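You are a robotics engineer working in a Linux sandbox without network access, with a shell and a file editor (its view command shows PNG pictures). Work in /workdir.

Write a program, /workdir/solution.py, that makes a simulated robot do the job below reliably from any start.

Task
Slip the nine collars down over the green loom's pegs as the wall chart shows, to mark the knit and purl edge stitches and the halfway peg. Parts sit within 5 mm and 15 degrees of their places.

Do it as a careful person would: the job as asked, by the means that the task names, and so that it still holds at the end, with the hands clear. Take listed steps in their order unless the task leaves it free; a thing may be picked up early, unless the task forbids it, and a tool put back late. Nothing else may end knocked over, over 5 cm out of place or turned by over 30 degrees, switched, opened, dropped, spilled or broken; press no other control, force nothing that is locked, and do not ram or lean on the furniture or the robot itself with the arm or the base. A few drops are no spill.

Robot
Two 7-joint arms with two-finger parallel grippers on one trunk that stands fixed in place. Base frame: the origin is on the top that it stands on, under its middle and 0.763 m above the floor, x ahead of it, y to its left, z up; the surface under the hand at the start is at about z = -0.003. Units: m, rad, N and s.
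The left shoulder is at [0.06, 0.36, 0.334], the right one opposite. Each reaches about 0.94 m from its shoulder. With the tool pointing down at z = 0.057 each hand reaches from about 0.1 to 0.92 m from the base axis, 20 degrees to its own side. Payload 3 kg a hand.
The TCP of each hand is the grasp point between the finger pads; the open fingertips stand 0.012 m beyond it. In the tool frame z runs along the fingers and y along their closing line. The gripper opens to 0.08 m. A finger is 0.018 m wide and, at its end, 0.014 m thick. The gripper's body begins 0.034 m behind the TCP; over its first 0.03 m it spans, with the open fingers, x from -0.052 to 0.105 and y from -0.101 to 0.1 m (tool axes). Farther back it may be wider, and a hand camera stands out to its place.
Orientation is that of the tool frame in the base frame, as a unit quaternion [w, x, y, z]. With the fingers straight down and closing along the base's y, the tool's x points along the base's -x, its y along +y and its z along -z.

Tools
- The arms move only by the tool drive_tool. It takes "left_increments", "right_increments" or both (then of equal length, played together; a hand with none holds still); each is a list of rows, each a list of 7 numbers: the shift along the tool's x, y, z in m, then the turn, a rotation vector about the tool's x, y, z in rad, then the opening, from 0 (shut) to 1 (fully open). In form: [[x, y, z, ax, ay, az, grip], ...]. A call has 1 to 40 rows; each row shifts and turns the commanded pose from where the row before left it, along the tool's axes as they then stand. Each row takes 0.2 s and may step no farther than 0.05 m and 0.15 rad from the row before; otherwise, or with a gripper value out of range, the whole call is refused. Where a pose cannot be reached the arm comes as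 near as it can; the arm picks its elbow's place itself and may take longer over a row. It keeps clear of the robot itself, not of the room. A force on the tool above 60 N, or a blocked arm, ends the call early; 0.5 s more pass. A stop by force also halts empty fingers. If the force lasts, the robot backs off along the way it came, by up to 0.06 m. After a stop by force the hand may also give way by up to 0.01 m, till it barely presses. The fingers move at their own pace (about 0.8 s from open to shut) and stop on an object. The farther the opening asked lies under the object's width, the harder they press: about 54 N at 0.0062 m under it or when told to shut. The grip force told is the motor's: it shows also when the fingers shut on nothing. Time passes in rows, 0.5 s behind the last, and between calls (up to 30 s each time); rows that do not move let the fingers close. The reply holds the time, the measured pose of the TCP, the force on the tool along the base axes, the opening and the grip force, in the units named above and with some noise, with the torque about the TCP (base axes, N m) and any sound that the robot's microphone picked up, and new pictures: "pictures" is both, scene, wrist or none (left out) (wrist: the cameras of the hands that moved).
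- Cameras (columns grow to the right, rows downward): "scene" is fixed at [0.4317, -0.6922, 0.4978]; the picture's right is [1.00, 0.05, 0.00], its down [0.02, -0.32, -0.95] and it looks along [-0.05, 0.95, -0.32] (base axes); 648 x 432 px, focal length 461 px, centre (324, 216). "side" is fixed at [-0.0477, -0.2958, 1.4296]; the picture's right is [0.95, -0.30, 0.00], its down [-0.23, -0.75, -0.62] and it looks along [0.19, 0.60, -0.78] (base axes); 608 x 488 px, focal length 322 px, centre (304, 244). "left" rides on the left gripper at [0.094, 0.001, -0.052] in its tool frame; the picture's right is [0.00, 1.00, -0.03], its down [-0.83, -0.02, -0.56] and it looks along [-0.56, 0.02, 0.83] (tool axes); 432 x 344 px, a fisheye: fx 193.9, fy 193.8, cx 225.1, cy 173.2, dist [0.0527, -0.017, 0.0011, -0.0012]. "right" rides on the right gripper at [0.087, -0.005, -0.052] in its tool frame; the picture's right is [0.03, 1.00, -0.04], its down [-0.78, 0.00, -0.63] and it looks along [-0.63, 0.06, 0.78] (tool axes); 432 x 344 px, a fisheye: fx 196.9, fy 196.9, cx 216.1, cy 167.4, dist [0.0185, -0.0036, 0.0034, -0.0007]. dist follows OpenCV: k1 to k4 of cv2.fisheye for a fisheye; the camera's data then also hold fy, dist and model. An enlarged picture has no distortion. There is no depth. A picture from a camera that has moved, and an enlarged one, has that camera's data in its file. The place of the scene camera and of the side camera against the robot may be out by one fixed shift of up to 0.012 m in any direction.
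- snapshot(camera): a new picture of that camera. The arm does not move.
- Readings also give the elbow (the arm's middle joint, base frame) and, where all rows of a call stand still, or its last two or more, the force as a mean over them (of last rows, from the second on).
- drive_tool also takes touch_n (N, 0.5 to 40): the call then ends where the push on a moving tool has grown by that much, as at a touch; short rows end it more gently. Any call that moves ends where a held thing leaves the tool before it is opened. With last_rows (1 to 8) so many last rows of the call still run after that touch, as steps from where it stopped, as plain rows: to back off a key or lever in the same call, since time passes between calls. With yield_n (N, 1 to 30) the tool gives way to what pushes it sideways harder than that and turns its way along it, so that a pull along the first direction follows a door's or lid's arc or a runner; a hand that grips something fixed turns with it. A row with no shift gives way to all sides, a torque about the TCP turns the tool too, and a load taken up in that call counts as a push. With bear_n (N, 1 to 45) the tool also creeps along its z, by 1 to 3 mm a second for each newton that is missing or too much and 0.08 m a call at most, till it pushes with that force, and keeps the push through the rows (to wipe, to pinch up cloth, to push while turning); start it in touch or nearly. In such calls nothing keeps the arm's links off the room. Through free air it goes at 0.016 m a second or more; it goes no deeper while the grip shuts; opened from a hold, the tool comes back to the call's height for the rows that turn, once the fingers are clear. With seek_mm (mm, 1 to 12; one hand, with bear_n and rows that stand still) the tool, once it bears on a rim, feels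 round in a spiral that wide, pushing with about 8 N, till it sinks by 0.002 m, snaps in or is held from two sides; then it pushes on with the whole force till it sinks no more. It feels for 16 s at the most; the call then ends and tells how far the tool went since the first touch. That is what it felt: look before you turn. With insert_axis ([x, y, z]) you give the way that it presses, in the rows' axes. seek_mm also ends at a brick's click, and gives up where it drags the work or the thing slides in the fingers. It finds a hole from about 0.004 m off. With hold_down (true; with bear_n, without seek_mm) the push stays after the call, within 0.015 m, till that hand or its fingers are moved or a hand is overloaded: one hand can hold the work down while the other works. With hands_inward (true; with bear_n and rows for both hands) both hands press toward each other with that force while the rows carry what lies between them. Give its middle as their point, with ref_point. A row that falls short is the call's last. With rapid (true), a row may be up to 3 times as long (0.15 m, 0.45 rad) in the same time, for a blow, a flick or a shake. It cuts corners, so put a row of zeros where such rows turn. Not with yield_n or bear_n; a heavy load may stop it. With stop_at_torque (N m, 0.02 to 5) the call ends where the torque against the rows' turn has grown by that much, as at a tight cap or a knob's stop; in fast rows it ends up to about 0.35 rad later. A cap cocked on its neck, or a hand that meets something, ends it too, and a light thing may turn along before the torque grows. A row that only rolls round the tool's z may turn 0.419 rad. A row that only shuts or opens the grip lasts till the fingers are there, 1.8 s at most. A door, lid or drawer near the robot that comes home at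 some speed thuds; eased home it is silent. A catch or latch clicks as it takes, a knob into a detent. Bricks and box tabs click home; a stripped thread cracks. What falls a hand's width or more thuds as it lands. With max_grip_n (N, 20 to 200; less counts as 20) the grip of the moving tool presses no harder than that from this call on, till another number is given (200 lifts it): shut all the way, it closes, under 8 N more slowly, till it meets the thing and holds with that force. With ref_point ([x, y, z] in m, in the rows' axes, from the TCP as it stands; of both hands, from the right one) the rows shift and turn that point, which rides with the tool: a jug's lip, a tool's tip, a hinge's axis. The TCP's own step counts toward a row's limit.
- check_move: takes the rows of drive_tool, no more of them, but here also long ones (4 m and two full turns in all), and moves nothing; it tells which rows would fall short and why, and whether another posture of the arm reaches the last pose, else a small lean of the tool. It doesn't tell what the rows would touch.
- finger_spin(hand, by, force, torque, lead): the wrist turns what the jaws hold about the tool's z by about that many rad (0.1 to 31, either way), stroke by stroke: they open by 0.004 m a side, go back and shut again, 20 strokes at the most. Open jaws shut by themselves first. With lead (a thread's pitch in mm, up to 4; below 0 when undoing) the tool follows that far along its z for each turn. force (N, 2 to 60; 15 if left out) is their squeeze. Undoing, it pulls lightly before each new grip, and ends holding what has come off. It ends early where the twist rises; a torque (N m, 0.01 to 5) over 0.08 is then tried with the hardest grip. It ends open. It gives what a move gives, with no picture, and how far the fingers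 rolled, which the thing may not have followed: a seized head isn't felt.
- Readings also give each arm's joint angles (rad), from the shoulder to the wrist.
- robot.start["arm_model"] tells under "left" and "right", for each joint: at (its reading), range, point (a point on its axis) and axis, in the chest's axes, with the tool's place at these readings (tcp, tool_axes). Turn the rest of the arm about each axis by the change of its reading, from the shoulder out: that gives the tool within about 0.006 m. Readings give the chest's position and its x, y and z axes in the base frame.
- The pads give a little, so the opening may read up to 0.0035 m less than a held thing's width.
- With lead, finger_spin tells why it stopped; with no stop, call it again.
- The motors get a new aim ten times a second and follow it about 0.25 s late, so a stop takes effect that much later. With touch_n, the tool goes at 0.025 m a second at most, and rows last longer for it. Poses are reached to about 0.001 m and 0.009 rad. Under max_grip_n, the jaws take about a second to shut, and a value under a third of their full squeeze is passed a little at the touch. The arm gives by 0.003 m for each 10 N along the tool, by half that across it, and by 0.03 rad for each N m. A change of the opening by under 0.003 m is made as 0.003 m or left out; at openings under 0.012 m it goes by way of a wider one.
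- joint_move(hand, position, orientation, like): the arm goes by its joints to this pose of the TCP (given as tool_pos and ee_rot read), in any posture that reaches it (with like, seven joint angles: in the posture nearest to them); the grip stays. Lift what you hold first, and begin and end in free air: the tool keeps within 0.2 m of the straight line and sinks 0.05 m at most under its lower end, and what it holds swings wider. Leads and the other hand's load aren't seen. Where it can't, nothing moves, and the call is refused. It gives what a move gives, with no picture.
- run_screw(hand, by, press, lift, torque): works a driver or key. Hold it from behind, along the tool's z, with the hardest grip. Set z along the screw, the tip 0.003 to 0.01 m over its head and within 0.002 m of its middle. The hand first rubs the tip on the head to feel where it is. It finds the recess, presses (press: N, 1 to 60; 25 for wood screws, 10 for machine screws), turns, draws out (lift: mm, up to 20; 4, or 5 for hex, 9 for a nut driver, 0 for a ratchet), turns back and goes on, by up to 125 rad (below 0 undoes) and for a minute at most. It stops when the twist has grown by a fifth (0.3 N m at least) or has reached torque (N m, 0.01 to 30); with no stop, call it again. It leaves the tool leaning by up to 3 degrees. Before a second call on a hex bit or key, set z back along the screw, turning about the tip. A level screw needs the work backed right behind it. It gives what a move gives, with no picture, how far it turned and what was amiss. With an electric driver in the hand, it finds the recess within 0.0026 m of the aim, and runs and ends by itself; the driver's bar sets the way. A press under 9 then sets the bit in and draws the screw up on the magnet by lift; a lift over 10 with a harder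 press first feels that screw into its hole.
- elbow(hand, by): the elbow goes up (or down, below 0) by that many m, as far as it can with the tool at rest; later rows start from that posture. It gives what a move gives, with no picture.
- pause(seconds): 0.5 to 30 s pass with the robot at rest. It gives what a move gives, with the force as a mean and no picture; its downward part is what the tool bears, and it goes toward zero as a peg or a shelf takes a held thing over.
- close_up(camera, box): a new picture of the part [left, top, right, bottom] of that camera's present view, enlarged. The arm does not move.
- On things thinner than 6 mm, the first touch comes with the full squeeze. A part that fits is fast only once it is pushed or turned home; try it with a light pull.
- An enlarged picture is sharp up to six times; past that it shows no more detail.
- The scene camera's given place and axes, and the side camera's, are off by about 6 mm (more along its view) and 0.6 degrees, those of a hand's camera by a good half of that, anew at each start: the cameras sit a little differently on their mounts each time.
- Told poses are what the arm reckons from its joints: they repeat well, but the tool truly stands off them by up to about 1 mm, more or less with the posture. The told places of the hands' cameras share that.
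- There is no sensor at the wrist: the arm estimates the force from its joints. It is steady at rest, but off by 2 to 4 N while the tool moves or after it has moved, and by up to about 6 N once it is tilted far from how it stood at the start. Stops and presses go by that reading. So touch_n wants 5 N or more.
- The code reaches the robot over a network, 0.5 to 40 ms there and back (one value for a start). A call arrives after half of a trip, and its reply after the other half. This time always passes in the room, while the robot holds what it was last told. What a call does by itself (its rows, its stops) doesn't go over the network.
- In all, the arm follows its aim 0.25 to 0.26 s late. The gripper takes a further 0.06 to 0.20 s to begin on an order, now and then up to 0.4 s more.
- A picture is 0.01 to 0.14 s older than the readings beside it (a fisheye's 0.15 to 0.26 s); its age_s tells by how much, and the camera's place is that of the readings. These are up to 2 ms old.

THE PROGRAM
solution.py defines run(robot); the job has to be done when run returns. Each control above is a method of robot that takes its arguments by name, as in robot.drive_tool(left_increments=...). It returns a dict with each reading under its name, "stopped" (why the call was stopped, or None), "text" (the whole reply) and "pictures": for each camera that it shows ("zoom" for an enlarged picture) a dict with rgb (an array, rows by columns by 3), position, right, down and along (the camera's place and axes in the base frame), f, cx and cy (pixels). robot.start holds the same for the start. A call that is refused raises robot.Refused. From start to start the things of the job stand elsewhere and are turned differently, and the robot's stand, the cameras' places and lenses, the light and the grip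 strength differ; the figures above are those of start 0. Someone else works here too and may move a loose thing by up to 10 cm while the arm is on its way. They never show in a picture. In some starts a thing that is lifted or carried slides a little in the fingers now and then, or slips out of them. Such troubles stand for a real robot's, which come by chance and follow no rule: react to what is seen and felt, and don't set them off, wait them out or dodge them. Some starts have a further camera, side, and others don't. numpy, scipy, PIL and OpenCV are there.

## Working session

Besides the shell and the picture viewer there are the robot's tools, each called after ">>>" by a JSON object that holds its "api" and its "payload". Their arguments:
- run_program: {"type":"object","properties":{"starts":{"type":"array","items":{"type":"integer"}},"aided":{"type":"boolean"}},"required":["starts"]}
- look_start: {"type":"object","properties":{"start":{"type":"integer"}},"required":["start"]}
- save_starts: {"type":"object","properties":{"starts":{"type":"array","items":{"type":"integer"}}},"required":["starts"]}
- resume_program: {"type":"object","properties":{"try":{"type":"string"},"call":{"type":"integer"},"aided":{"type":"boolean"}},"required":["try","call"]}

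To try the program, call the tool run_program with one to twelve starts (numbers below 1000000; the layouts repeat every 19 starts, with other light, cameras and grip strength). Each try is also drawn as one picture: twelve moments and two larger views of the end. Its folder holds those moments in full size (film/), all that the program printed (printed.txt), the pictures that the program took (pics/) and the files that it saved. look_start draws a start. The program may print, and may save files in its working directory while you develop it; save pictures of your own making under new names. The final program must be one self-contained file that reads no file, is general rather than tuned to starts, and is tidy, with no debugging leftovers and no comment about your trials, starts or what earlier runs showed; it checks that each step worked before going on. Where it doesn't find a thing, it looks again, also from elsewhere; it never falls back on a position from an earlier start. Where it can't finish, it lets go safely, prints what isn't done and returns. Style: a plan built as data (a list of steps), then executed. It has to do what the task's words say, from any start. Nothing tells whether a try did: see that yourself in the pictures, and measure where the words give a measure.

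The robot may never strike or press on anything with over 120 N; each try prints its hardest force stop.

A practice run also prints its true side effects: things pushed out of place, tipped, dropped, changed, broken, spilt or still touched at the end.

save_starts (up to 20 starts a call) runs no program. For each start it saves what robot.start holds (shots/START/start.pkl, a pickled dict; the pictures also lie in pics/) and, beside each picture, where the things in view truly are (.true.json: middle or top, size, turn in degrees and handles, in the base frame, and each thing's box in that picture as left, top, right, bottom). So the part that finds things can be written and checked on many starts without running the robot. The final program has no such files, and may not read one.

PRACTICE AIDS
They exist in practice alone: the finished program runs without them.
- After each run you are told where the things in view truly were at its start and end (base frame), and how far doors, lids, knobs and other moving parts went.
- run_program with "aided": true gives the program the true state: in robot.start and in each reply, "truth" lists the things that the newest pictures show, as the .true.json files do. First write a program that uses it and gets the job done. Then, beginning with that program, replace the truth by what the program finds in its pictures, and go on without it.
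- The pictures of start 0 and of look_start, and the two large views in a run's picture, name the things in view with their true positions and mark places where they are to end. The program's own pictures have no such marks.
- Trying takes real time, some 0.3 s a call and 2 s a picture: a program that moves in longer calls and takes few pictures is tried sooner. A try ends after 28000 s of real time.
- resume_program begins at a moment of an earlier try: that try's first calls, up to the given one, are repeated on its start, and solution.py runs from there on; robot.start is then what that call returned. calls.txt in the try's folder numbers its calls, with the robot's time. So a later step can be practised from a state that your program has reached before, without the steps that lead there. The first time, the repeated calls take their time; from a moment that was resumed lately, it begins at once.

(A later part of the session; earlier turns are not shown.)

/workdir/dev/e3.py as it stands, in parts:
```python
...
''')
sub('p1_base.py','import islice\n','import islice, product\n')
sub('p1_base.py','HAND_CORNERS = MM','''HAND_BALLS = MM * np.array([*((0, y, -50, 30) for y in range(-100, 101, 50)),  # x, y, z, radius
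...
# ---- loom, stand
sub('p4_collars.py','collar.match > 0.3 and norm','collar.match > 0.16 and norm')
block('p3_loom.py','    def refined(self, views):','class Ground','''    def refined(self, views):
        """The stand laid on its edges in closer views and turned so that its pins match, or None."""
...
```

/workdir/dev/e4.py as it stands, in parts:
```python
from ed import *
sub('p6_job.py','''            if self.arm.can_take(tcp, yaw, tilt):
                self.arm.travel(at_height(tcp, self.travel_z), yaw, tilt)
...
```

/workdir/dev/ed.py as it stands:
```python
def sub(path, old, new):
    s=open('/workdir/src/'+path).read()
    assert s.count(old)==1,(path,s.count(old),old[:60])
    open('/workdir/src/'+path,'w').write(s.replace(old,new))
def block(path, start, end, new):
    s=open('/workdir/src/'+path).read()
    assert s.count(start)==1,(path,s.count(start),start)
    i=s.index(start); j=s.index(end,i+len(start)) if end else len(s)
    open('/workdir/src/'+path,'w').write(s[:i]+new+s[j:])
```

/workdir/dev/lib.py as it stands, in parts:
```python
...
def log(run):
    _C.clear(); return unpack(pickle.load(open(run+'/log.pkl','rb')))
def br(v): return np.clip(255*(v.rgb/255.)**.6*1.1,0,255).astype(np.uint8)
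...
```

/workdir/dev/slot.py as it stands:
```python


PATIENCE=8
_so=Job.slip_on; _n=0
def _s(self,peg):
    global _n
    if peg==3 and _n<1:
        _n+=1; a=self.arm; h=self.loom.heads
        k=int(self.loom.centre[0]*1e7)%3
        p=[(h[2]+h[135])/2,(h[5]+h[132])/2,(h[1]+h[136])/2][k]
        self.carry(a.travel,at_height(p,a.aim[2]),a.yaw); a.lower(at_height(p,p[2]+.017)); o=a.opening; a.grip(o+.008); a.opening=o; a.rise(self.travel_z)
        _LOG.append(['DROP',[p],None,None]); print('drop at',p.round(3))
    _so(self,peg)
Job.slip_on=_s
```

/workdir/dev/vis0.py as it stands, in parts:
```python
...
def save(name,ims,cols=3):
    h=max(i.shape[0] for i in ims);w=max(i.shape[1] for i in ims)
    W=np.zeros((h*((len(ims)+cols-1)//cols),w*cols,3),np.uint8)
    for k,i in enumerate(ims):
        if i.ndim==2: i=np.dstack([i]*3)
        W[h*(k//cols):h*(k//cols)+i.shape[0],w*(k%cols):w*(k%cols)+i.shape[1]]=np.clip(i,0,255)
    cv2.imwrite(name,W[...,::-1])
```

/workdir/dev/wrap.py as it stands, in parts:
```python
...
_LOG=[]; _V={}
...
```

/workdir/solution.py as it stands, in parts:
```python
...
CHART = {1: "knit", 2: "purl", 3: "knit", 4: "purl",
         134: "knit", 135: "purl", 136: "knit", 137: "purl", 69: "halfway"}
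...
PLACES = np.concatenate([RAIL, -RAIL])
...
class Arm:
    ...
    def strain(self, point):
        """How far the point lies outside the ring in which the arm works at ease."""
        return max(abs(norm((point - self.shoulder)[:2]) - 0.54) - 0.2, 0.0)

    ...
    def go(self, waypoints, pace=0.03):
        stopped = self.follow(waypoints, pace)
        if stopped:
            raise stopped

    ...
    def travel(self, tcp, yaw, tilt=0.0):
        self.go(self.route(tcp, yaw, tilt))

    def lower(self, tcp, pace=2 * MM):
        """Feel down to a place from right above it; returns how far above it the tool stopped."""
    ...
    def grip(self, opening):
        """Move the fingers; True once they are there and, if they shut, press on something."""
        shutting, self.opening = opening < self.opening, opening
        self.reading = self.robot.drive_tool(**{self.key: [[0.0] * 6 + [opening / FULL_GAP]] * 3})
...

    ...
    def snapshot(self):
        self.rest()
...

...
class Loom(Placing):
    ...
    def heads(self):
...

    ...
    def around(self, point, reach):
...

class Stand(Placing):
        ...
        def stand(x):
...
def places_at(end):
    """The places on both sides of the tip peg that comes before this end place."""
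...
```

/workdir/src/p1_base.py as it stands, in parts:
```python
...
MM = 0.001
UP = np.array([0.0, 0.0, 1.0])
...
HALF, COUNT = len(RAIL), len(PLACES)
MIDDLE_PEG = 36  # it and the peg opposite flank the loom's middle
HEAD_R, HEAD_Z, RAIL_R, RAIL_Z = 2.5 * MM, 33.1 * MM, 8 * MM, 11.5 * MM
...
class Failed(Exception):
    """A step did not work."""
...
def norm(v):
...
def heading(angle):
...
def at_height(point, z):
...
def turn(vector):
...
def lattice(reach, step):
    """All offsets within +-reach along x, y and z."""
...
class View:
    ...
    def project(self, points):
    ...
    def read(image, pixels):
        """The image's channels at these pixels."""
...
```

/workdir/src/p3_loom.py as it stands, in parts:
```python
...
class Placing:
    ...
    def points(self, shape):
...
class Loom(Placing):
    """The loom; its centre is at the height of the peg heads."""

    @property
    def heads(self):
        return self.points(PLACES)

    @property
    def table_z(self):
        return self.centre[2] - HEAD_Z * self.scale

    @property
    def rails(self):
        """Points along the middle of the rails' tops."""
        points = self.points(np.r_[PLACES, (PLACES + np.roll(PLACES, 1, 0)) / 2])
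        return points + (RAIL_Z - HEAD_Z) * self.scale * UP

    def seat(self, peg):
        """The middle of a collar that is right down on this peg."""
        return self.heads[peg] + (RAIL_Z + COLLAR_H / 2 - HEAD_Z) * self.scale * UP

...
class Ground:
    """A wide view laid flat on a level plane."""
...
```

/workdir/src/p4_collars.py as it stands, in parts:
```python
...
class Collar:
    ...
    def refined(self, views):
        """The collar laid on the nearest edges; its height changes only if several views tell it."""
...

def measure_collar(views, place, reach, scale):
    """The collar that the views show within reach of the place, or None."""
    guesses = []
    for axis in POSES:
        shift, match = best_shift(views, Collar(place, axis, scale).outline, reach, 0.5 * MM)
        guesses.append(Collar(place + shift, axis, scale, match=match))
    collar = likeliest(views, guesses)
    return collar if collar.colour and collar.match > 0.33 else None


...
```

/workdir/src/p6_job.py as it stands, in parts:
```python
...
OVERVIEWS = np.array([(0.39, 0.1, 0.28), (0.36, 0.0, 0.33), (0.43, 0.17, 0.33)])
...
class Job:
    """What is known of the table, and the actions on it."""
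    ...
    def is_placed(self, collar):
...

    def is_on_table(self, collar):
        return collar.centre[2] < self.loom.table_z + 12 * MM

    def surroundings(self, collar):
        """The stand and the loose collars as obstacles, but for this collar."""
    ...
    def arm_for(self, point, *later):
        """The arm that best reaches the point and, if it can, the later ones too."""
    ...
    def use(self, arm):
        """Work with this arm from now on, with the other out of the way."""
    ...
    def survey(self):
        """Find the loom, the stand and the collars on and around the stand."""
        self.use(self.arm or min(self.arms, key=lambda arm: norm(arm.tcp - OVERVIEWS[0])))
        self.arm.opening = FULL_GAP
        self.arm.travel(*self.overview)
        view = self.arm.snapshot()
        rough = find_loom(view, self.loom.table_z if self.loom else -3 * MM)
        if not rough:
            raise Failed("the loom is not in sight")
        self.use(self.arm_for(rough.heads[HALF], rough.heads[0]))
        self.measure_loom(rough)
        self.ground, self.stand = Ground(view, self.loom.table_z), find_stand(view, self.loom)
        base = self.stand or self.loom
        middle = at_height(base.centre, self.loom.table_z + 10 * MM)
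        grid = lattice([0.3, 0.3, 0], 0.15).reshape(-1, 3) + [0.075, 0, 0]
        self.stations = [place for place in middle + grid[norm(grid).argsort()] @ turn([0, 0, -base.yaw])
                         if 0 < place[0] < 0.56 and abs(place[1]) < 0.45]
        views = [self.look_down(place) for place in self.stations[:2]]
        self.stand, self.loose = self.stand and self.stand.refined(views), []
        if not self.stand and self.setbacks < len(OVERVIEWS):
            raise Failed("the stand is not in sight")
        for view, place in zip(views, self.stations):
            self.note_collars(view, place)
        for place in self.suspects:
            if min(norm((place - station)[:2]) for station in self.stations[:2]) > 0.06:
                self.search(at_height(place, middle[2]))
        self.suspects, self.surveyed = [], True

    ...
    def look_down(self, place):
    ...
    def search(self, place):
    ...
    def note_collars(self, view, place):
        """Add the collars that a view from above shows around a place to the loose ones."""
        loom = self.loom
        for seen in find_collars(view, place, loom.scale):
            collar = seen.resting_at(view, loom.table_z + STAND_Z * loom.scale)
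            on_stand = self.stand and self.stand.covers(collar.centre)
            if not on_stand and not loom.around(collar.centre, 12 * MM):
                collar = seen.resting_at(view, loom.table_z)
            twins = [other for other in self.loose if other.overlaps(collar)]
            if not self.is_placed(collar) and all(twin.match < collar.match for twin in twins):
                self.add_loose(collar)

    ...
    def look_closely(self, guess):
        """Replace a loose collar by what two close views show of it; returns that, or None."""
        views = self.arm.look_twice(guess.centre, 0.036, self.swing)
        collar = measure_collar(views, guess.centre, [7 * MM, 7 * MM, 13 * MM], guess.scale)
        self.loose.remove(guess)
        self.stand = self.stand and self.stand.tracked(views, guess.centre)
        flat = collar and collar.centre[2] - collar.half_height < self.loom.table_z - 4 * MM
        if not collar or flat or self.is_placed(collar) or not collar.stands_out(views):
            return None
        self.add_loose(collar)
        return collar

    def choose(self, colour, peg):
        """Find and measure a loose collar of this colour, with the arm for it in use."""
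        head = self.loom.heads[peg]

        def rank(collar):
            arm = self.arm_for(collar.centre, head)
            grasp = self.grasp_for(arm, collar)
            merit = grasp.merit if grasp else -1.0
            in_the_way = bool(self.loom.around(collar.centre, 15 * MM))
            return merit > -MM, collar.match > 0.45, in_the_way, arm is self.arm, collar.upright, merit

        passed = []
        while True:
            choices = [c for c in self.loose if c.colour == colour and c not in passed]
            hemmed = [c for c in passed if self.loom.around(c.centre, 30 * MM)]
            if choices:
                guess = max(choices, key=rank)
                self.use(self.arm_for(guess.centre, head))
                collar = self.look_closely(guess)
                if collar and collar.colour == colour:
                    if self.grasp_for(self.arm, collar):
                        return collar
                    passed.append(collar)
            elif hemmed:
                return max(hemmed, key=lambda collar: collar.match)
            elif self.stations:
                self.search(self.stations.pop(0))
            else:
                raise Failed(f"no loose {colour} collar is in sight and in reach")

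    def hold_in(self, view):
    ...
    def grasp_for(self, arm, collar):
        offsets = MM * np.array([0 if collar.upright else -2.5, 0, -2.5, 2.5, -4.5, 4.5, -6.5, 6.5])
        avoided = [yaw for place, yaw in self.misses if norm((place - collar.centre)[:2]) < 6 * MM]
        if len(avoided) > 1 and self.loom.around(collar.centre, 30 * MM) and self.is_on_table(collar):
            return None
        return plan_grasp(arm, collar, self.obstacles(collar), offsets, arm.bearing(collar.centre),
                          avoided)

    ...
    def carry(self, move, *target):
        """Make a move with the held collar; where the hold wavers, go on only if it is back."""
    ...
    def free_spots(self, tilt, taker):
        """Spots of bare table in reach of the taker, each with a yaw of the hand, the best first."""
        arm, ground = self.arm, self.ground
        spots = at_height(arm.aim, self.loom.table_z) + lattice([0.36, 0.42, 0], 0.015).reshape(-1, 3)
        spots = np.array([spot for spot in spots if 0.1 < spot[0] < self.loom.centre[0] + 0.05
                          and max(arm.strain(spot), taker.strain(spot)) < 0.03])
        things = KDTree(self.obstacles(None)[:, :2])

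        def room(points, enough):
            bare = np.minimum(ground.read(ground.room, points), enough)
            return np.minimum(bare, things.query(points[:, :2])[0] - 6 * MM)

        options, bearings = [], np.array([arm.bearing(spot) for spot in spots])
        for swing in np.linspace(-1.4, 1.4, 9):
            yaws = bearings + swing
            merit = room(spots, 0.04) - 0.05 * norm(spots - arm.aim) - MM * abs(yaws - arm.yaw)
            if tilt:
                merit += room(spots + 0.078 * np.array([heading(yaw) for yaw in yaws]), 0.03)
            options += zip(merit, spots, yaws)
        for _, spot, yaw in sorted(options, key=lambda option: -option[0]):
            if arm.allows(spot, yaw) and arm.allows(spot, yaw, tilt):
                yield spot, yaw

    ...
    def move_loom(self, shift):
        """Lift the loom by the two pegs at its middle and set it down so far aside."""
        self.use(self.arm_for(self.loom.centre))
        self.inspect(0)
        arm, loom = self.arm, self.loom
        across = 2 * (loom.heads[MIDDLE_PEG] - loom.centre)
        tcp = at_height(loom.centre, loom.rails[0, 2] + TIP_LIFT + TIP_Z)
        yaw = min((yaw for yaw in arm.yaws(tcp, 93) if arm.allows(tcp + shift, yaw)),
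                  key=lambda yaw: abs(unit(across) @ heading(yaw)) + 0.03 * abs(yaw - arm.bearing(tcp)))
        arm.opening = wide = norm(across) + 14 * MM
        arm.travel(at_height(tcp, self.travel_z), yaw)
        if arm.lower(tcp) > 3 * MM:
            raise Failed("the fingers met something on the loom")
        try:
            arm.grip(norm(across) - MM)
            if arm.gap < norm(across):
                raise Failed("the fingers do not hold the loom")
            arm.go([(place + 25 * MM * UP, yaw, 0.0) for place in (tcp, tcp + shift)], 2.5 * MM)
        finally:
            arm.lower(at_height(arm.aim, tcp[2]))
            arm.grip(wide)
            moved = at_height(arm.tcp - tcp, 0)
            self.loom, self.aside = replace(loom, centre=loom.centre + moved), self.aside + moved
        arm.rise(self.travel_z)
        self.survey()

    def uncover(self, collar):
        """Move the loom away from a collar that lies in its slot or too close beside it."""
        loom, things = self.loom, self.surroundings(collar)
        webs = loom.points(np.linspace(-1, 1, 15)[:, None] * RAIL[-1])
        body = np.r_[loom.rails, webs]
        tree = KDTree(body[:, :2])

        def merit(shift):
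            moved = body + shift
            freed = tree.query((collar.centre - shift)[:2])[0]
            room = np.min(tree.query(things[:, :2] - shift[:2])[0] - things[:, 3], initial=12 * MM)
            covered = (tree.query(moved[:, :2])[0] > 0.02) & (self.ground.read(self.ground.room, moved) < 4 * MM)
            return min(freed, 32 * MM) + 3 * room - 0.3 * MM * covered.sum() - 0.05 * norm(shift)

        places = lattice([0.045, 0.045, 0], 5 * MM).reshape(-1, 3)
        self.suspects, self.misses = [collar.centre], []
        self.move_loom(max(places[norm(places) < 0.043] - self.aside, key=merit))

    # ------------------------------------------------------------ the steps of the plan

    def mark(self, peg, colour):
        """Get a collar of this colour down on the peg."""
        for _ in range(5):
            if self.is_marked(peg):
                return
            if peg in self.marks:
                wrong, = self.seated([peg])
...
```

View /workdir/runs/040_start2/film.png

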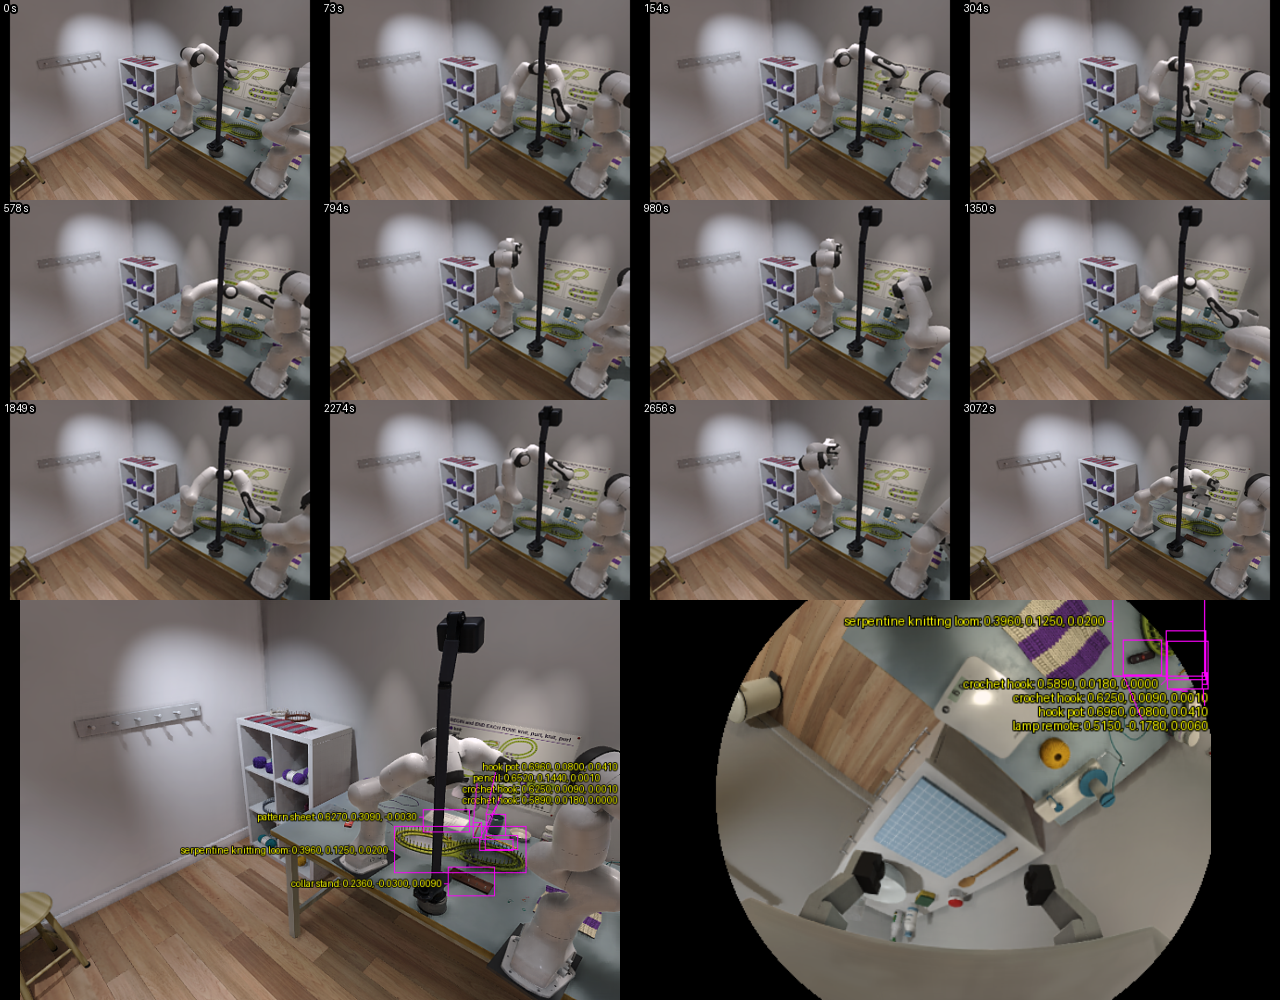

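```bash
cd /workdir && cat > /tmp/e.py <<'E'
import sys; sys.path.insert(0,'dev')
from ed import *
sub('p1_base.py','MIDDLE_PEG = 36','MIDDLE_PEG = 37')
sub('p6_job.py','''    def is_on_table(self, collar):
        return collar.centre[2] < self.loom.table_z + 12 * MM
''','''    def is_by_rail(self, collar):
        """Whether the collar lies on the table in the loom's slot or close beside the loom."""
        low = collar.centre[2] < self.loom.table_z + 12 * MM
        return low and bool(self.loom.around(collar.centre, 30 * MM))

    def in_bounds(self, point, margin=0.0):
        """Whether a collar can have got here, from the stand or on its way to the pegs."""
        areas = [(self.loom, 0.19), (self.stand, 0.23) if self.stand else (self.loom, 0.35)]
        near = any(norm((point - thing.centre)[:2]) < reach + margin for thing, reach in areas)
        return near and 0 < point[0] < self.loom.centre[0] + 0.13 + margin
''')
block('p6_job.py','''        self.stations = [place for place in middle''','''        self.suspects, self.surveyed = [], True''','''        grid = middle + grid[norm(grid).argsort()] @ turn([0, 0, -base.yaw])
        views = [self.look_down(place) for place in grid[:2]]
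        self.stand, self.loose = self.stand and self.stand.refined(views), []
        if not self.stand and self.setbacks < len(OVERVIEWS):
            raise Failed("the stand is not in sight")
        for view, place in zip(views, grid):
            self.note_collars(view, place)
        for place in self.suspects:
            if norm((grid[:2] - place)[:, :2]).min() > 0.06:
                self.search(at_height(place, middle[2]))
        ends = [at_height(self.loom.heads[places_at(end)].mean(0), middle[2]) for end in (0, HALF)]
        self.stations = [place for place in (*grid[:2], *ends, *grid[2:]) if self.in_bounds(place, 0.06)]
''')
sub('p6_job.py','''            if not self.is_placed(collar) and all(twin.match < collar.match for twin in twins):
''','''            new = not self.is_placed(collar) and all(twin.match < collar.match for twin in twins)
            if new and self.in_bounds(collar.centre):
''')
sub('p6_job.py','''        flat = collar and collar''','''        if not collar and self.is_by_rail(guess):  # the rails may hide it but from right above
            views = [self.look_down(guess.centre)]
            collar = measure_collar(views, guess.centre, [4 * MM, 4 * MM, 0], guess.scale, 0.47)
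        flat = collar and collar''')
sub('p4_collars.py','def measure_collar(views, place, reach, scale):','def measure_collar(views, place, reach, scale, enough=0.33):')
sub('p4_collars.py','collar.match > 0.33 else None','collar.match > enough else None')
sub('p6_job.py','''            hemmed = [c for c in passed if self.loom.around(c.centre, 30 * MM)]
''','')
sub('p6_job.py','''            elif hemmed:
                return max(hemmed, key=lambda collar: collar.match)
            elif self.stations:
                self.search(self.stations.pop(0))
''','''            elif self.stations:
                self.search(self.stations.pop(0))
            elif any(map(self.is_by_rail, passed)):
                return max(filter(self.is_by_rail, passed), key=lambda collar: collar.match)
''')
sub('p6_job.py','if len(avoided) > 1 and self.loom.around(collar.centre, 30 * MM) and self.is_on_table(collar):','if len(avoided) > 1 and self.is_by_rail(collar):')
sub('p6_job.py','''                          and max(arm.strain(spot), taker.strain(spot)) < 0.03])''','''                          and max(arm.strain(spot), taker.strain(spot)) < 0.03
                          and self.in_bounds(spot, -0.02)])''')
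sub('p6_job.py','''            arm.go([(place + 25 * MM * UP, yaw, 0.0) for place in (tcp, tcp + shift)], 2.5 * MM)
        finally:''','''            way = [(place + 25 * MM * UP, yaw, 0.0) for place in (tcp, tcp + shift)]
            arm.go(way, 2.5 * MM)
            if arm.lower(tcp + shift) > 2 * MM:
                arm.go(way[::-1], 2.5 * MM)
                raise Failed("something lies where the loom was to go")
        finally:''')
block('p6_job.py','''        def merit(shift):''','''        places = lattice([0.045''','''        def merit(shift):
            freed = tree.query((collar.centre - shift)[:2])[0]
            room = np.min(tree.query(things[:, :2] - shift[:2])[0] - things[:, 3], initial=11 * MM)
            fresh = (body + shift)[tree.query((body + shift)[:, :2])[0] > 0.02]
            covered = np.sum(self.ground.read(self.ground.room, fresh) < 4 * MM)
            return (5 * (min(freed, 18 * MM) + room) - 0.2 * MM * covered - 0.3 * norm(shift)
                    - 0.15 * shift @ heading(3 * self.swing))

''')
sub('p6_job.py','lattice([0.045, 0.045, 0], 5 * MM)','lattice([0.045, 0.045, 0], 3 * MM)')
E
python3 /tmp/e.py; sed -i 's/PATIENCE=8/PATIENCE=6/' dev/slot.py; cat src/p*.py dev/wrap.py dev/slot.py > solution.py; python3 -c "import solution"
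```

```text
(no output)
```

>>> {"api": "run_program", "payload": {"starts": [2,6,12,9]}}

```text
start 2: the program ran to its end; ended at 830 s after 693 calls; force stops 0; side effects: none; picture: runs/041_start2/film.png
truly, at the start (base frame, m): serpentine knitting loom middle [0.354, 0.109, 0.015], turned -84.0 degrees; knit peg collar middle [0.204, 0.004, 0.014], turned 2.0 degrees; purl peg collar middle [0.208, 0.046, 0.014], turned 47.0 degrees; knit peg collar middle [0.25, -0.011, 0.014], turned 67.0 degrees; purl peg collar middle [0.224, -0.115, 0.014], turned 119.0 degrees; knit peg collar middle [0.232, -0.089, 0.014], turned -10.0 degrees; purl peg collar middle [0.202, -0.028, 0.014], turned 152.0 degrees; knit peg collar middle [0.254, -0.069, 0.014], turned -102.0 degrees; purl peg collar middle [0.223, -0.052, 0.014], turned -163.0 degrees; halfway peg collar middle [0.254, -0.044, 0.014], turned 111.0 degrees; leftover yarn middle [0.657, -0.312, 0.016]; bead jar lid middle [0.77, -0.143, 0.086], turned -54.0 degrees; spot key middle [0.511, -0.204, 0.01], slid to -0.0 (shut 0.0, open 0.001); lamp key middle [0.516, -0.183, 0.01], slid to -0.0 (shut 0.0, open 0.001); lamp remote middle [0.516, -0.178, 0.003], turned -103.0 degrees; bead jar middle [0.77, -0.143, 0.044], turned -54.0 degrees
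truly, at the end (base frame, m): serpentine knitting loom middle [0.354, 0.108, 0.015], turned -83.0 degrees; knit peg collar middle [0.313, -0.004, 0.013], turned -20.0 degrees; purl peg collar middle [0.316, -0.023, 0.013], turned 29.0 degrees; knit peg collar middle [0.308, 0.032, 0.012], turned 70.0 degrees; purl peg collar middle [0.309, 0.014, 0.015], turned 143.0 degrees; knit peg collar middle [0.334, 0.05, 0.012], turned 9.0 degrees; purl peg collar middle [0.337, 0.031, 0.012], turned 136.0 degrees; knit peg collar middle [0.338, 0.013, 0.013], turned -80.0 degrees; purl peg collar middle [0.321, 0.06, 0.012], turned -134.0 degrees; crochet hook middle [0.589, 0.018, 0.0], turned -79.0 degrees; crochet hook middle [0.625, 0.009, 0.001], turned -88.0 degrees; pencil middle [0.652, 0.144, 0.001], turned 15.0 degrees; hook pot middle [0.696, 0.08, 0.041], turned -86.0 degrees; collar stand middle [0.236, -0.029, 0.009], turned -83.0 degrees; pattern sheet middle [0.627, 0.309, -0.003], its own corners [[0.535, 0.4, -0.003], [0.572, 0.193, -0.003], [0.718, 0.219, -0.003], [0.681, 0.426, -0.003]], 100% lying open; lamp remote middle [0.517, -0.179, 0.003], turned -105.0 degrees
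truly, parts that move: spot key slides from 0 (shut) to 1 (open) mm: -0 at the start, -0 to -0 on the way, -0 at the end; lamp key slides from 0 (shut) to 1 (open) mm: -0 at the start, -0 to -0 on the way, -0 at the end; yarn scale tare button slides from 0 (shut) to 2 (open) mm: -0 at the start, -0 to -0 on the way, -0 at the end; count key slides from 0 (shut) to 1 (open) mm: -0 at the start, -0 to -0 on the way, -0 at the end; winder spindle turns from 0 (shut) to 360 (open) degrees: 0 at the start, 0 to 0 on the way, 0 at the end
drop at [0.32  0.042 0.029]
Setback (knit collar on peg 3): the collar does not show between the fingers
All nine collars are down on their pegs.

start 6: the program ran to its end; ended at 1117 s after 845 calls; force stops 0; side effects: none; picture: runs/041_start6/film.png
truly, at the start (base frame, m): serpentine knitting loom middle [0.328, 0.224, 0.013], turned -86.0 degrees; purl peg collar middle [0.191, 0.143, 0.012], turned -95.0 degrees; crochet hook middle [0.5, 0.109, 0.0], turned -88.0 degrees; bead jar lid middle [0.655, -0.05, 0.086], turned -53.0 degrees; crochet hook middle [0.571, 0.092, 0.001], turned -90.0 degrees; lamp remote middle [0.501, -0.05, 0.003], turned -149.0 degrees; pattern sheet middle [0.564, 0.413, -0.003], its own corners [[0.475, 0.505, -0.003], [0.508, 0.297, -0.002], [0.654, 0.321, -0.003], [0.621, 0.528, -0.003]], 100% lying open; bead jar middle [0.655, -0.05, 0.044], turned -53.0 degrees; hook pot middle [0.66, 0.195, 0.046], turned -87.0 degrees; notions dish middle [0.665, 0.07, 0.014], turned -85.0 degrees; pencil middle [0.561, 0.27, 0.001], turned -9.0 degrees; loom hook middle [0.188, 0.56, 0.003], turned 27.0 degrees; yarn needle middle [0.191, 0.605, -0.001], turned -12.0 degrees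; ring stitch marker middle [0.265, -0.12, -0.002], turned 19.0 degrees; leftover yarn middle [0.606, -0.214, 0.017]; collar stand middle [0.173, 0.098, 0.008], turned -81.0 degrees
truly, at the end (base frame, m): serpentine knitting loom middle [0.325, 0.226, 0.013], turned -86.0 degrees; knit peg collar middle [0.306, 0.173, 0.011], turned -39.0 degrees; purl peg collar middle [0.286, 0.11, 0.011], turned 103.0 degrees; knit peg collar middle [0.284, 0.126, 0.011], turned -109.0 degrees; purl peg collar middle [0.307, 0.157, 0.011], turned -16.0 degrees; knit peg collar middle [0.281, 0.159, 0.011], turned 86.0 degrees; purl peg collar middle [0.281, 0.143, 0.013], turned -179.0 degrees; knit peg collar middle [0.308, 0.141, 0.011], turned -74.0 degrees; purl peg collar middle [0.294, 0.184, 0.011], turned 84.0 degrees; halfway peg collar middle [0.37, 0.275, 0.011], turned 27.0 degrees; crochet hook middle [0.5, 0.109, 0.0], turned -88.0 degrees; crochet hook middle [0.571, 0.092, 0.001], turned -90.0 degrees; lamp key middle [0.497, -0.053, 0.01], slid to -0.0 (shut 0.0, open 0.001); lamp remote middle [0.501, -0.05, 0.003], turned -149.0 degrees; spot key middle [0.478, -0.065, 0.01], slid to -0.0 (shut 0.0, open 0.001); pencil middle [0.561, 0.27, 0.001], turned -9.0 degrees
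truly, parts that move: spot key slides from 0 (shut) to 1 (open) mm: -0 at the start, -0 to -0 on the way, -0 at the end; lamp key slides from 0 (shut) to 1 (open) mm: -0 at the start, -0 to -0 on the way, -0 at the end; count key slides from 0 (shut) to 1 (open) mm: -0 at the start, -0 to -0 on the way, -0 at the end; yarn scale tare button slides from 0 (shut) to 2 (open) mm: -0 at the start, -0 to -0 on the way, -0 at the end; reset key slides from 0 (shut) to 1 (open) mm: -0 at the start, -0 to -0 on the way, -0 at the end; winder spindle turns from 0 (shut) to 360 (open) degrees: 0 at the start, 0 to 0 on the way, 0 at the end
drop at [0.304 0.101 0.027]
Setback (knit collar on peg 3): the collar has moved between the fingers
Setback (knit collar on peg 136): something lies where the loom was to go
All nine collars are down on their pegs.

start 12: the program ran to its end; ended at 1075 s after 865 calls; force stops 0; side effects: none; picture: runs/041_start12/film.png
truly, at the start (base frame, m): serpentine knitting loom middle [0.351, 0.044, 0.016], turned -93.0 degrees; bead jar lid middle [0.692, -0.275, 0.088], turned -54.0 degrees; bead jar middle [0.692, -0.275, 0.046], turned -54.0 degrees; pattern sheet middle [0.651, 0.2, -0.001], its own corners [[0.575, 0.303, -0.001], [0.579, 0.093, -0.001], [0.727, 0.097, -0.001], [0.723, 0.307, -0.001]], 100% lying open; lamp key middle [0.446, -0.307, 0.012], slid to -0.0 (shut 0.0, open 0.001); leftover yarn middle [0.622, -0.433, 0.018]; spot key middle [0.444, -0.329, 0.012], slid to -0.0 (shut 0.0, open 0.001); lamp remote middle [0.446, -0.302, 0.005], turned -96.0 degrees; notions dish middle [0.725, -0.158, 0.015], turned -139.0 degrees; crochet hook middle [0.568, -0.106, 0.002], turned -97.0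 degrees; crochet hook middle [0.603, -0.096, 0.003], turned -97.0 degrees; pencil middle [0.661, 0.048, 0.003], turned -3.0 degrees; hook pot middle [0.684, -0.027, 0.047], turned -95.0 degrees; winder spindle middle [0.629, -0.595, 0.079], turned to 0.0 degrees (shut 0.0, open 360.0)
truly, at the end (base frame, m): serpentine knitting loom middle [0.352, 0.045, 0.016], turned -93.0 degrees; knit peg collar middle [0.296, -0.019, 0.014], turned 55.0 degrees; purl peg collar middle [0.314, 0.005, 0.014], turned -26.0 degrees; knit peg collar middle [0.322, -0.042, 0.014], turned 82.0 degrees; purl peg collar middle [0.296, -0.073, 0.014], turned -135.0 degrees; knit peg collar middle [0.296, -0.055, 0.014], turned -134.0 degrees; purl peg collar middle [0.324, -0.025, 0.014], turned 127.0 degrees; knit peg collar middle [0.325, -0.008, 0.014], turned -177.0 degrees; purl peg collar middle [0.294, -0.037, 0.016], turned 164.0 degrees; pencil middle [0.661, 0.048, 0.003], turned -3.0 degrees; pattern sheet middle [0.651, 0.2, -0.001], its own corners [[0.575, 0.303, -0.001], [0.579, 0.093, -0.001], [0.727, 0.097, -0.001], [0.723, 0.307, -0.001]], 100% lying open; crochet hook middle [0.568, -0.106, 0.002], turned -97.0 degrees; hook pot middle [0.684, -0.027, 0.047], turned -95.0 degrees; crochet hook middle [0.603, -0.096, 0.003], turned -97.0 degrees; collar stand middle [0.223, -0.056, 0.01], turned -86.0 degrees; loom hook middle [0.297, 0.407, 0.005], turned -21.0 degrees
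truly, parts that move: lamp key slides from 0 (shut) to 1 (open) mm: -0 at the start, -0 to -0 on the way, -0 at the end; spot key slides from 0 (shut) to 1 (open) mm: -0 at the start, -0 to -0 on the way, -0 at the end; winder spindle turns from 0 (shut) to 360 (open) degrees: 0 at the start, 0 to 0 on the way, 0 at the end; count key slides from 0 (shut) to 1 (open) mm: -0 at the start, -0 to -0 on the way, -0 at the end; yarn scale tare button slides from 0 (shut) to 2 (open) mm: -0 at the start, -0 to -0 on the way, -0 at the end; notions box lid turns from 0 (shut) to 115 (open) degrees: -0 at the start, -0 to -0 on the way, -0 at the end
drop at [ 0.309 -0.015  0.031]
Setback (knit collar on peg 3): the collar does not show between the fingers
Setback (knit collar on peg 136): something lies where the loom was to go
All nine collars are down on their pegs.

start 9: the program ran to its end; ended at 1189 s after 872 calls; force stops 0; side effects: none; picture: runs/041_start9/film.png
truly, at the start (base frame, m): serpentine knitting loom middle [0.335, 0.245, 0.009], turned -81.0 degrees; knit peg collar middle [0.201, 0.142, 0.008], turned -64.0 degrees; purl peg collar middle [0.254, 0.071, 0.008], turned 17.0 degrees; knit peg collar middle [0.232, 0.145, 0.008], turned 128.0 degrees; purl peg collar middle [0.207, 0.054, 0.008], turned 156.0 degrees; knit peg collar middle [0.216, 0.079, 0.008], turned 124.0 degrees; purl peg collar middle [0.247, 0.105, 0.008], turned 112.0 degrees; knit peg collar middle [0.191, 0.198, 0.008], turned 121.0 degrees; purl peg collar middle [0.161, 0.162, -0.003], turned -78.0 degrees; halfway peg collar middle [0.19, 0.115, 0.008], turned 48.0 degrees; lamp key middle [0.472, -0.054, 0.004], slid to -0.0 (shut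 0.0, open 0.001); bead jar lid middle [0.719, 0.003, 0.08], turned -82.0 degrees; lamp remote middle [0.475, -0.05, -0.003], turned -132.0 degrees; spot key middle [0.458, -0.07, 0.004], slid to -0.0 (shut 0.0, open 0.001); bead jar middle [0.719, 0.003, 0.037], turned -82.0 degrees; crochet hook middle [0.569, 0.191, -0.006], turned -82.0 degrees
truly, at the end (base frame, m): serpentine knitting loom middle [0.335, 0.242, 0.009], turned -81.0 degrees; knit peg collar middle [0.317, 0.181, 0.007], turned 36.0 degrees; purl peg collar middle [0.292, 0.143, 0.009], turned 17.0 degrees; knit peg collar middle [0.29, 0.162, 0.007], turned 155.0 degrees; purl peg collar middle [0.32, 0.162, 0.007], turned -115.0 degrees; knit peg collar middle [0.322, 0.144, 0.007], turned 147.0 degrees; purl peg collar middle [0.301, 0.106, 0.007], turned 115.0 degrees; knit peg collar middle [0.297, 0.125, 0.007], turned 136.0 degrees; purl peg collar middle [0.303, 0.192, 0.007], turned 50.0 degrees; halfway peg collar middle [0.381, 0.303, 0.007], turned 76.0 degrees; coil stitch marker middle [0.293, 0.144, 0.004], turned -79.0 degrees; crochet hook middle [0.569, 0.191, -0.006], turned -82.0 degrees; lamp key middle [0.472, -0.054, 0.004], slid to -0.0 (shut 0.0, open 0.001); lamp remote middle [0.475, -0.05, -0.003], turned -132.0 degrees; crochet hook middle [0.623, 0.176, -0.005], turned -92.0 degrees; collar stand middle [0.219, 0.125, 0.003], turned -77.0 degrees
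truly, parts that move: lamp key slides from 0 (shut) to 1 (open) mm: -0 at the start, -0 to -0 on the way, -0 at the end; spot key slides from 0 (shut) to 1 (open) mm: -0 at the start, -0 to -0 on the way, -0 at the end; yarn scale tare button slides from 0 (shut) to 2 (open) mm: -0 at the start, -0 to -0 on the way, -0 at the end
drop at [0.305 0.155 0.025]
Setback (knit collar on peg 3): the collar does not show between the fingers
Setback (knit collar on peg 136): something lies where the loom was to go
All nine collars are down on their pegs.
```

```bash
cd /workdir && python3 dev/brief.py runs/041* | sed -E 's/(\(none[0-9]+\) ){3,}/(nones) /g' | grep -E "==|MOVE" | cut -c1-190; python3 - <<'E'
import sys; sys.path.insert(0,'dev')
from lib import *
ims=[]
for s in (6,9,12):
    L=log(f'runs/041_start{s}'); v=None; im=None; k=0
    for i,(n,a,r,x) in enumerate(L):
        if n=='find_stand' and im is None: v,loom=a
        if n=='move_loom' and k<2:
            if im is None: im=cv2.resize(br(v),None,fx=2,fy=2)
            for u in v.project(loom.rails+a[1]): cv2.circle(im,(int(2*u[0]+1),int(2*u[1]+1)),1,[(255,0,0),(0,0,255)][k],-1)
            k+=1
    u=(2*v.project(loom.centre)).astype(int); im=cv2.copyMakeBorder(im,300,300,300,300,0)[u[1]+130:u[1]+470,u[0]+20:u[0]+580]; ims.append(im)
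save('v/a.png',ims,2)
E
```

```text
== runs/041_start12 (230, 138)
261 MOVE [ 12. -33.   0.] [F] lo0.4,-1 g26.9:31.9/37! lo0.5,7/37N STOP  the force on the tool c lo0.3,1/36N 
312 MOVE [33.07 18.19  0.  ] lo0.6,-0 g26.9:31.9/36! lo0.7,0/36N lo0.4,0/36N 
437 MOVE [-33.54 -18.01  -0.  ] loom1.6 lo0.7,-0 g26.9:31.9/37! lo0.1,0/37N lo0.2,0/36N 
== runs/041_start2 (226, 85)
264 MOVE [30. 12.  0.] lo0.4,-0 g28.1:33.1/58! lo0.6,0/57N lo0.5,0/57N 
389 MOVE [-30.26 -11.41  -0.  ] lo0.1,0 g28.1:33.1/58! lo0.9,0/58N lo0.6,0/58N 
== runs/041_start6 (233, 123)
272 MOVE [33. -3.  0.] [F] lo0.6,0 g25.2:30.5/18! lo1.2,3/18N lo0.6,0/18N 
327 MOVE [23.74 27.26  0.  ] lo0.3,1 g25.2:30.5/18! lo0.8,1/18N lo0.6,1/18N 
443 MOVE [-24.8  -26.86  -0.  ] lo0.4,0 g25.2:30.7/19! lo0.5,1/18N lo0.3,0/18N 
== runs/041_start9 (230, 136)
266 MOVE [ 33. -12.   0.] [F] lo0.3,0 g29.0:34.3/26! lo0.2,6/26N STOP  the force on the tool c lo0.4,1/27N 
319 MOVE [30.19 26.92  0.  ] lo0.4,1 g29.0:34.3/27! lo0.9,1/27N lo0.6,1/27N 
452 MOVE [-29.08 -27.1   -0.  ] loom2.1 lo0.7,-1 g29.0:34.3/26! lo0.5,-1/26N lo0.4,-0/27N 
```

View /workdir/v/a.png

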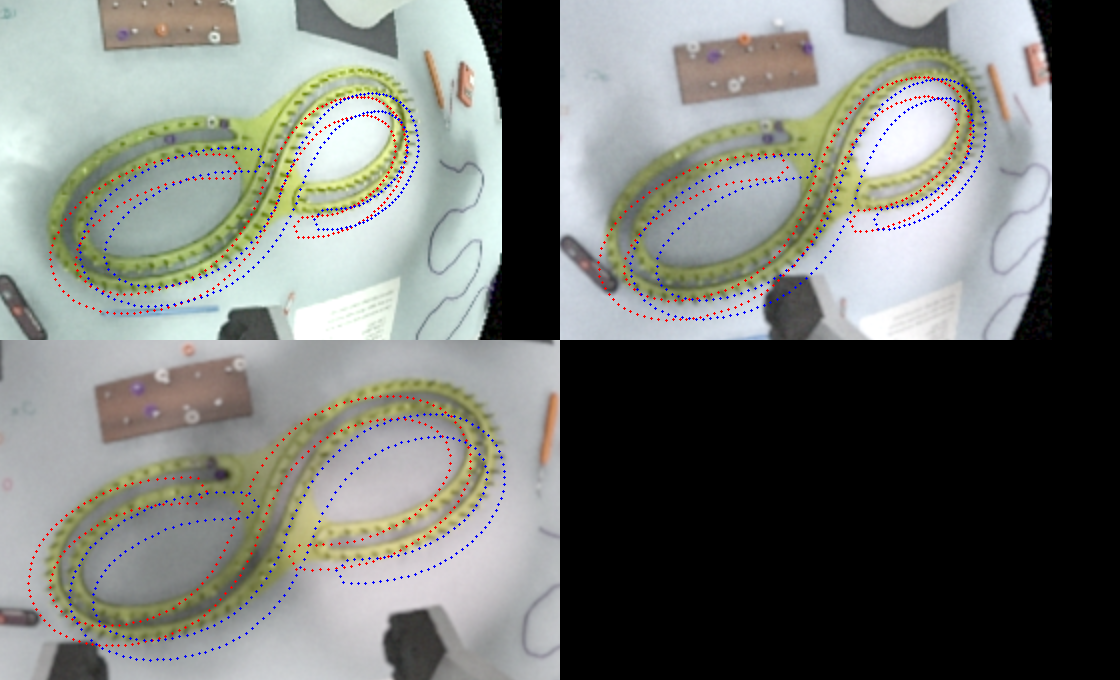

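```bash
cd /workdir && cat > /tmp/e.py <<'E'
import sys; sys.path.insert(0,'dev')
from ed import *
sub('p3_loom.py','''    def seat(self, peg):''','''    @property
    def body(self):
        """Points along the rails and on the webs that join the loom's tips to its middle."""
        web = np.linspace(PLACES[HALF - 2:HALF + 1], PLACES[[39, 36, 33]], 8).reshape(-1, 2)
        return np.r_[self.rails, self.points(np.r_[web, -web])]

    def seat(self, peg):''')
block('p6_job.py','    def uncover','    # ------------------------------------------------------------ the steps','''    def uncover(self, collar):
        """Move the loom away from a collar that lies in its slot or too close beside it."""
        self.use(self.arm_for(self.loom.centre))
        self.arm.travel(self.loom.centre + [0.16, 0, 0.26], 0.0, 0.5)
        ground, body = Ground(self.arm.snapshot(), self.loom.table_z), KDTree(self.loom.body[:, :2])
        things, clutter = self.surroundings(collar), ground.points[ground.seen & (ground.room == 0), :2]
        clutter = clutter[abs(body.query(clutter)[0] - 0.06) < 0.035]

        def merit(shift):
            freed = min(body.query((collar.centre - shift)[:2])[0], 18 * MM)
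            room = np.min(body.query(things[:, :2] - shift[:2])[0] - things[:, 3], initial=11 * MM)
            covered = np.sqrt(np.sum(body.query(clutter - shift[:2])[0] < 12 * MM)) * 2 * MM
            return 5 * (freed + room) - covered - 0.3 * norm(shift) + 0.3 * self.swing * shift[1]

        places = lattice([0.045, 0.045, 0], 3 * MM).reshape(-1, 3)
        self.suspects, self.misses = [collar.centre], []
        self.move_loom(max(places[norm(places) < 0.043] - self.aside, key=merit))

''')
E
python3 /tmp/e.py; cat > dev/drop.py <<'E'


PATIENCE=9
_so=Job.slip_on; _rng=None; _when=None
def _s(self,peg):
    global _rng,_when
    if _rng is None:
        _rng=np.random.default_rng(int(self.loom.centre[0]*1e7)); _when=set(_rng.choice(list(CHART),2,replace=False))
    if peg in _when:
        _when.discard(peg); a=self.arm; f=min(_rng.uniform(0,1.4),1)
        p=a.aim+f*(at_height(self.loom.heads[peg],a.aim[2])-a.aim)+at_height(_rng.normal(0,.002,2),0)
        self.carry(a.travel,p,a.yaw); o=a.opening; a.grip(o+.008); a.opening=o
        _LOG.append(['DROP',[p],None,None]); print('drop at',p.round(3))
    _so(self,peg)
Job.slip_on=_s
E
cat src/p*.py dev/wrap.py dev/drop.py > solution.py; python3 -c "import solution"
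```

```text
(no output)
```

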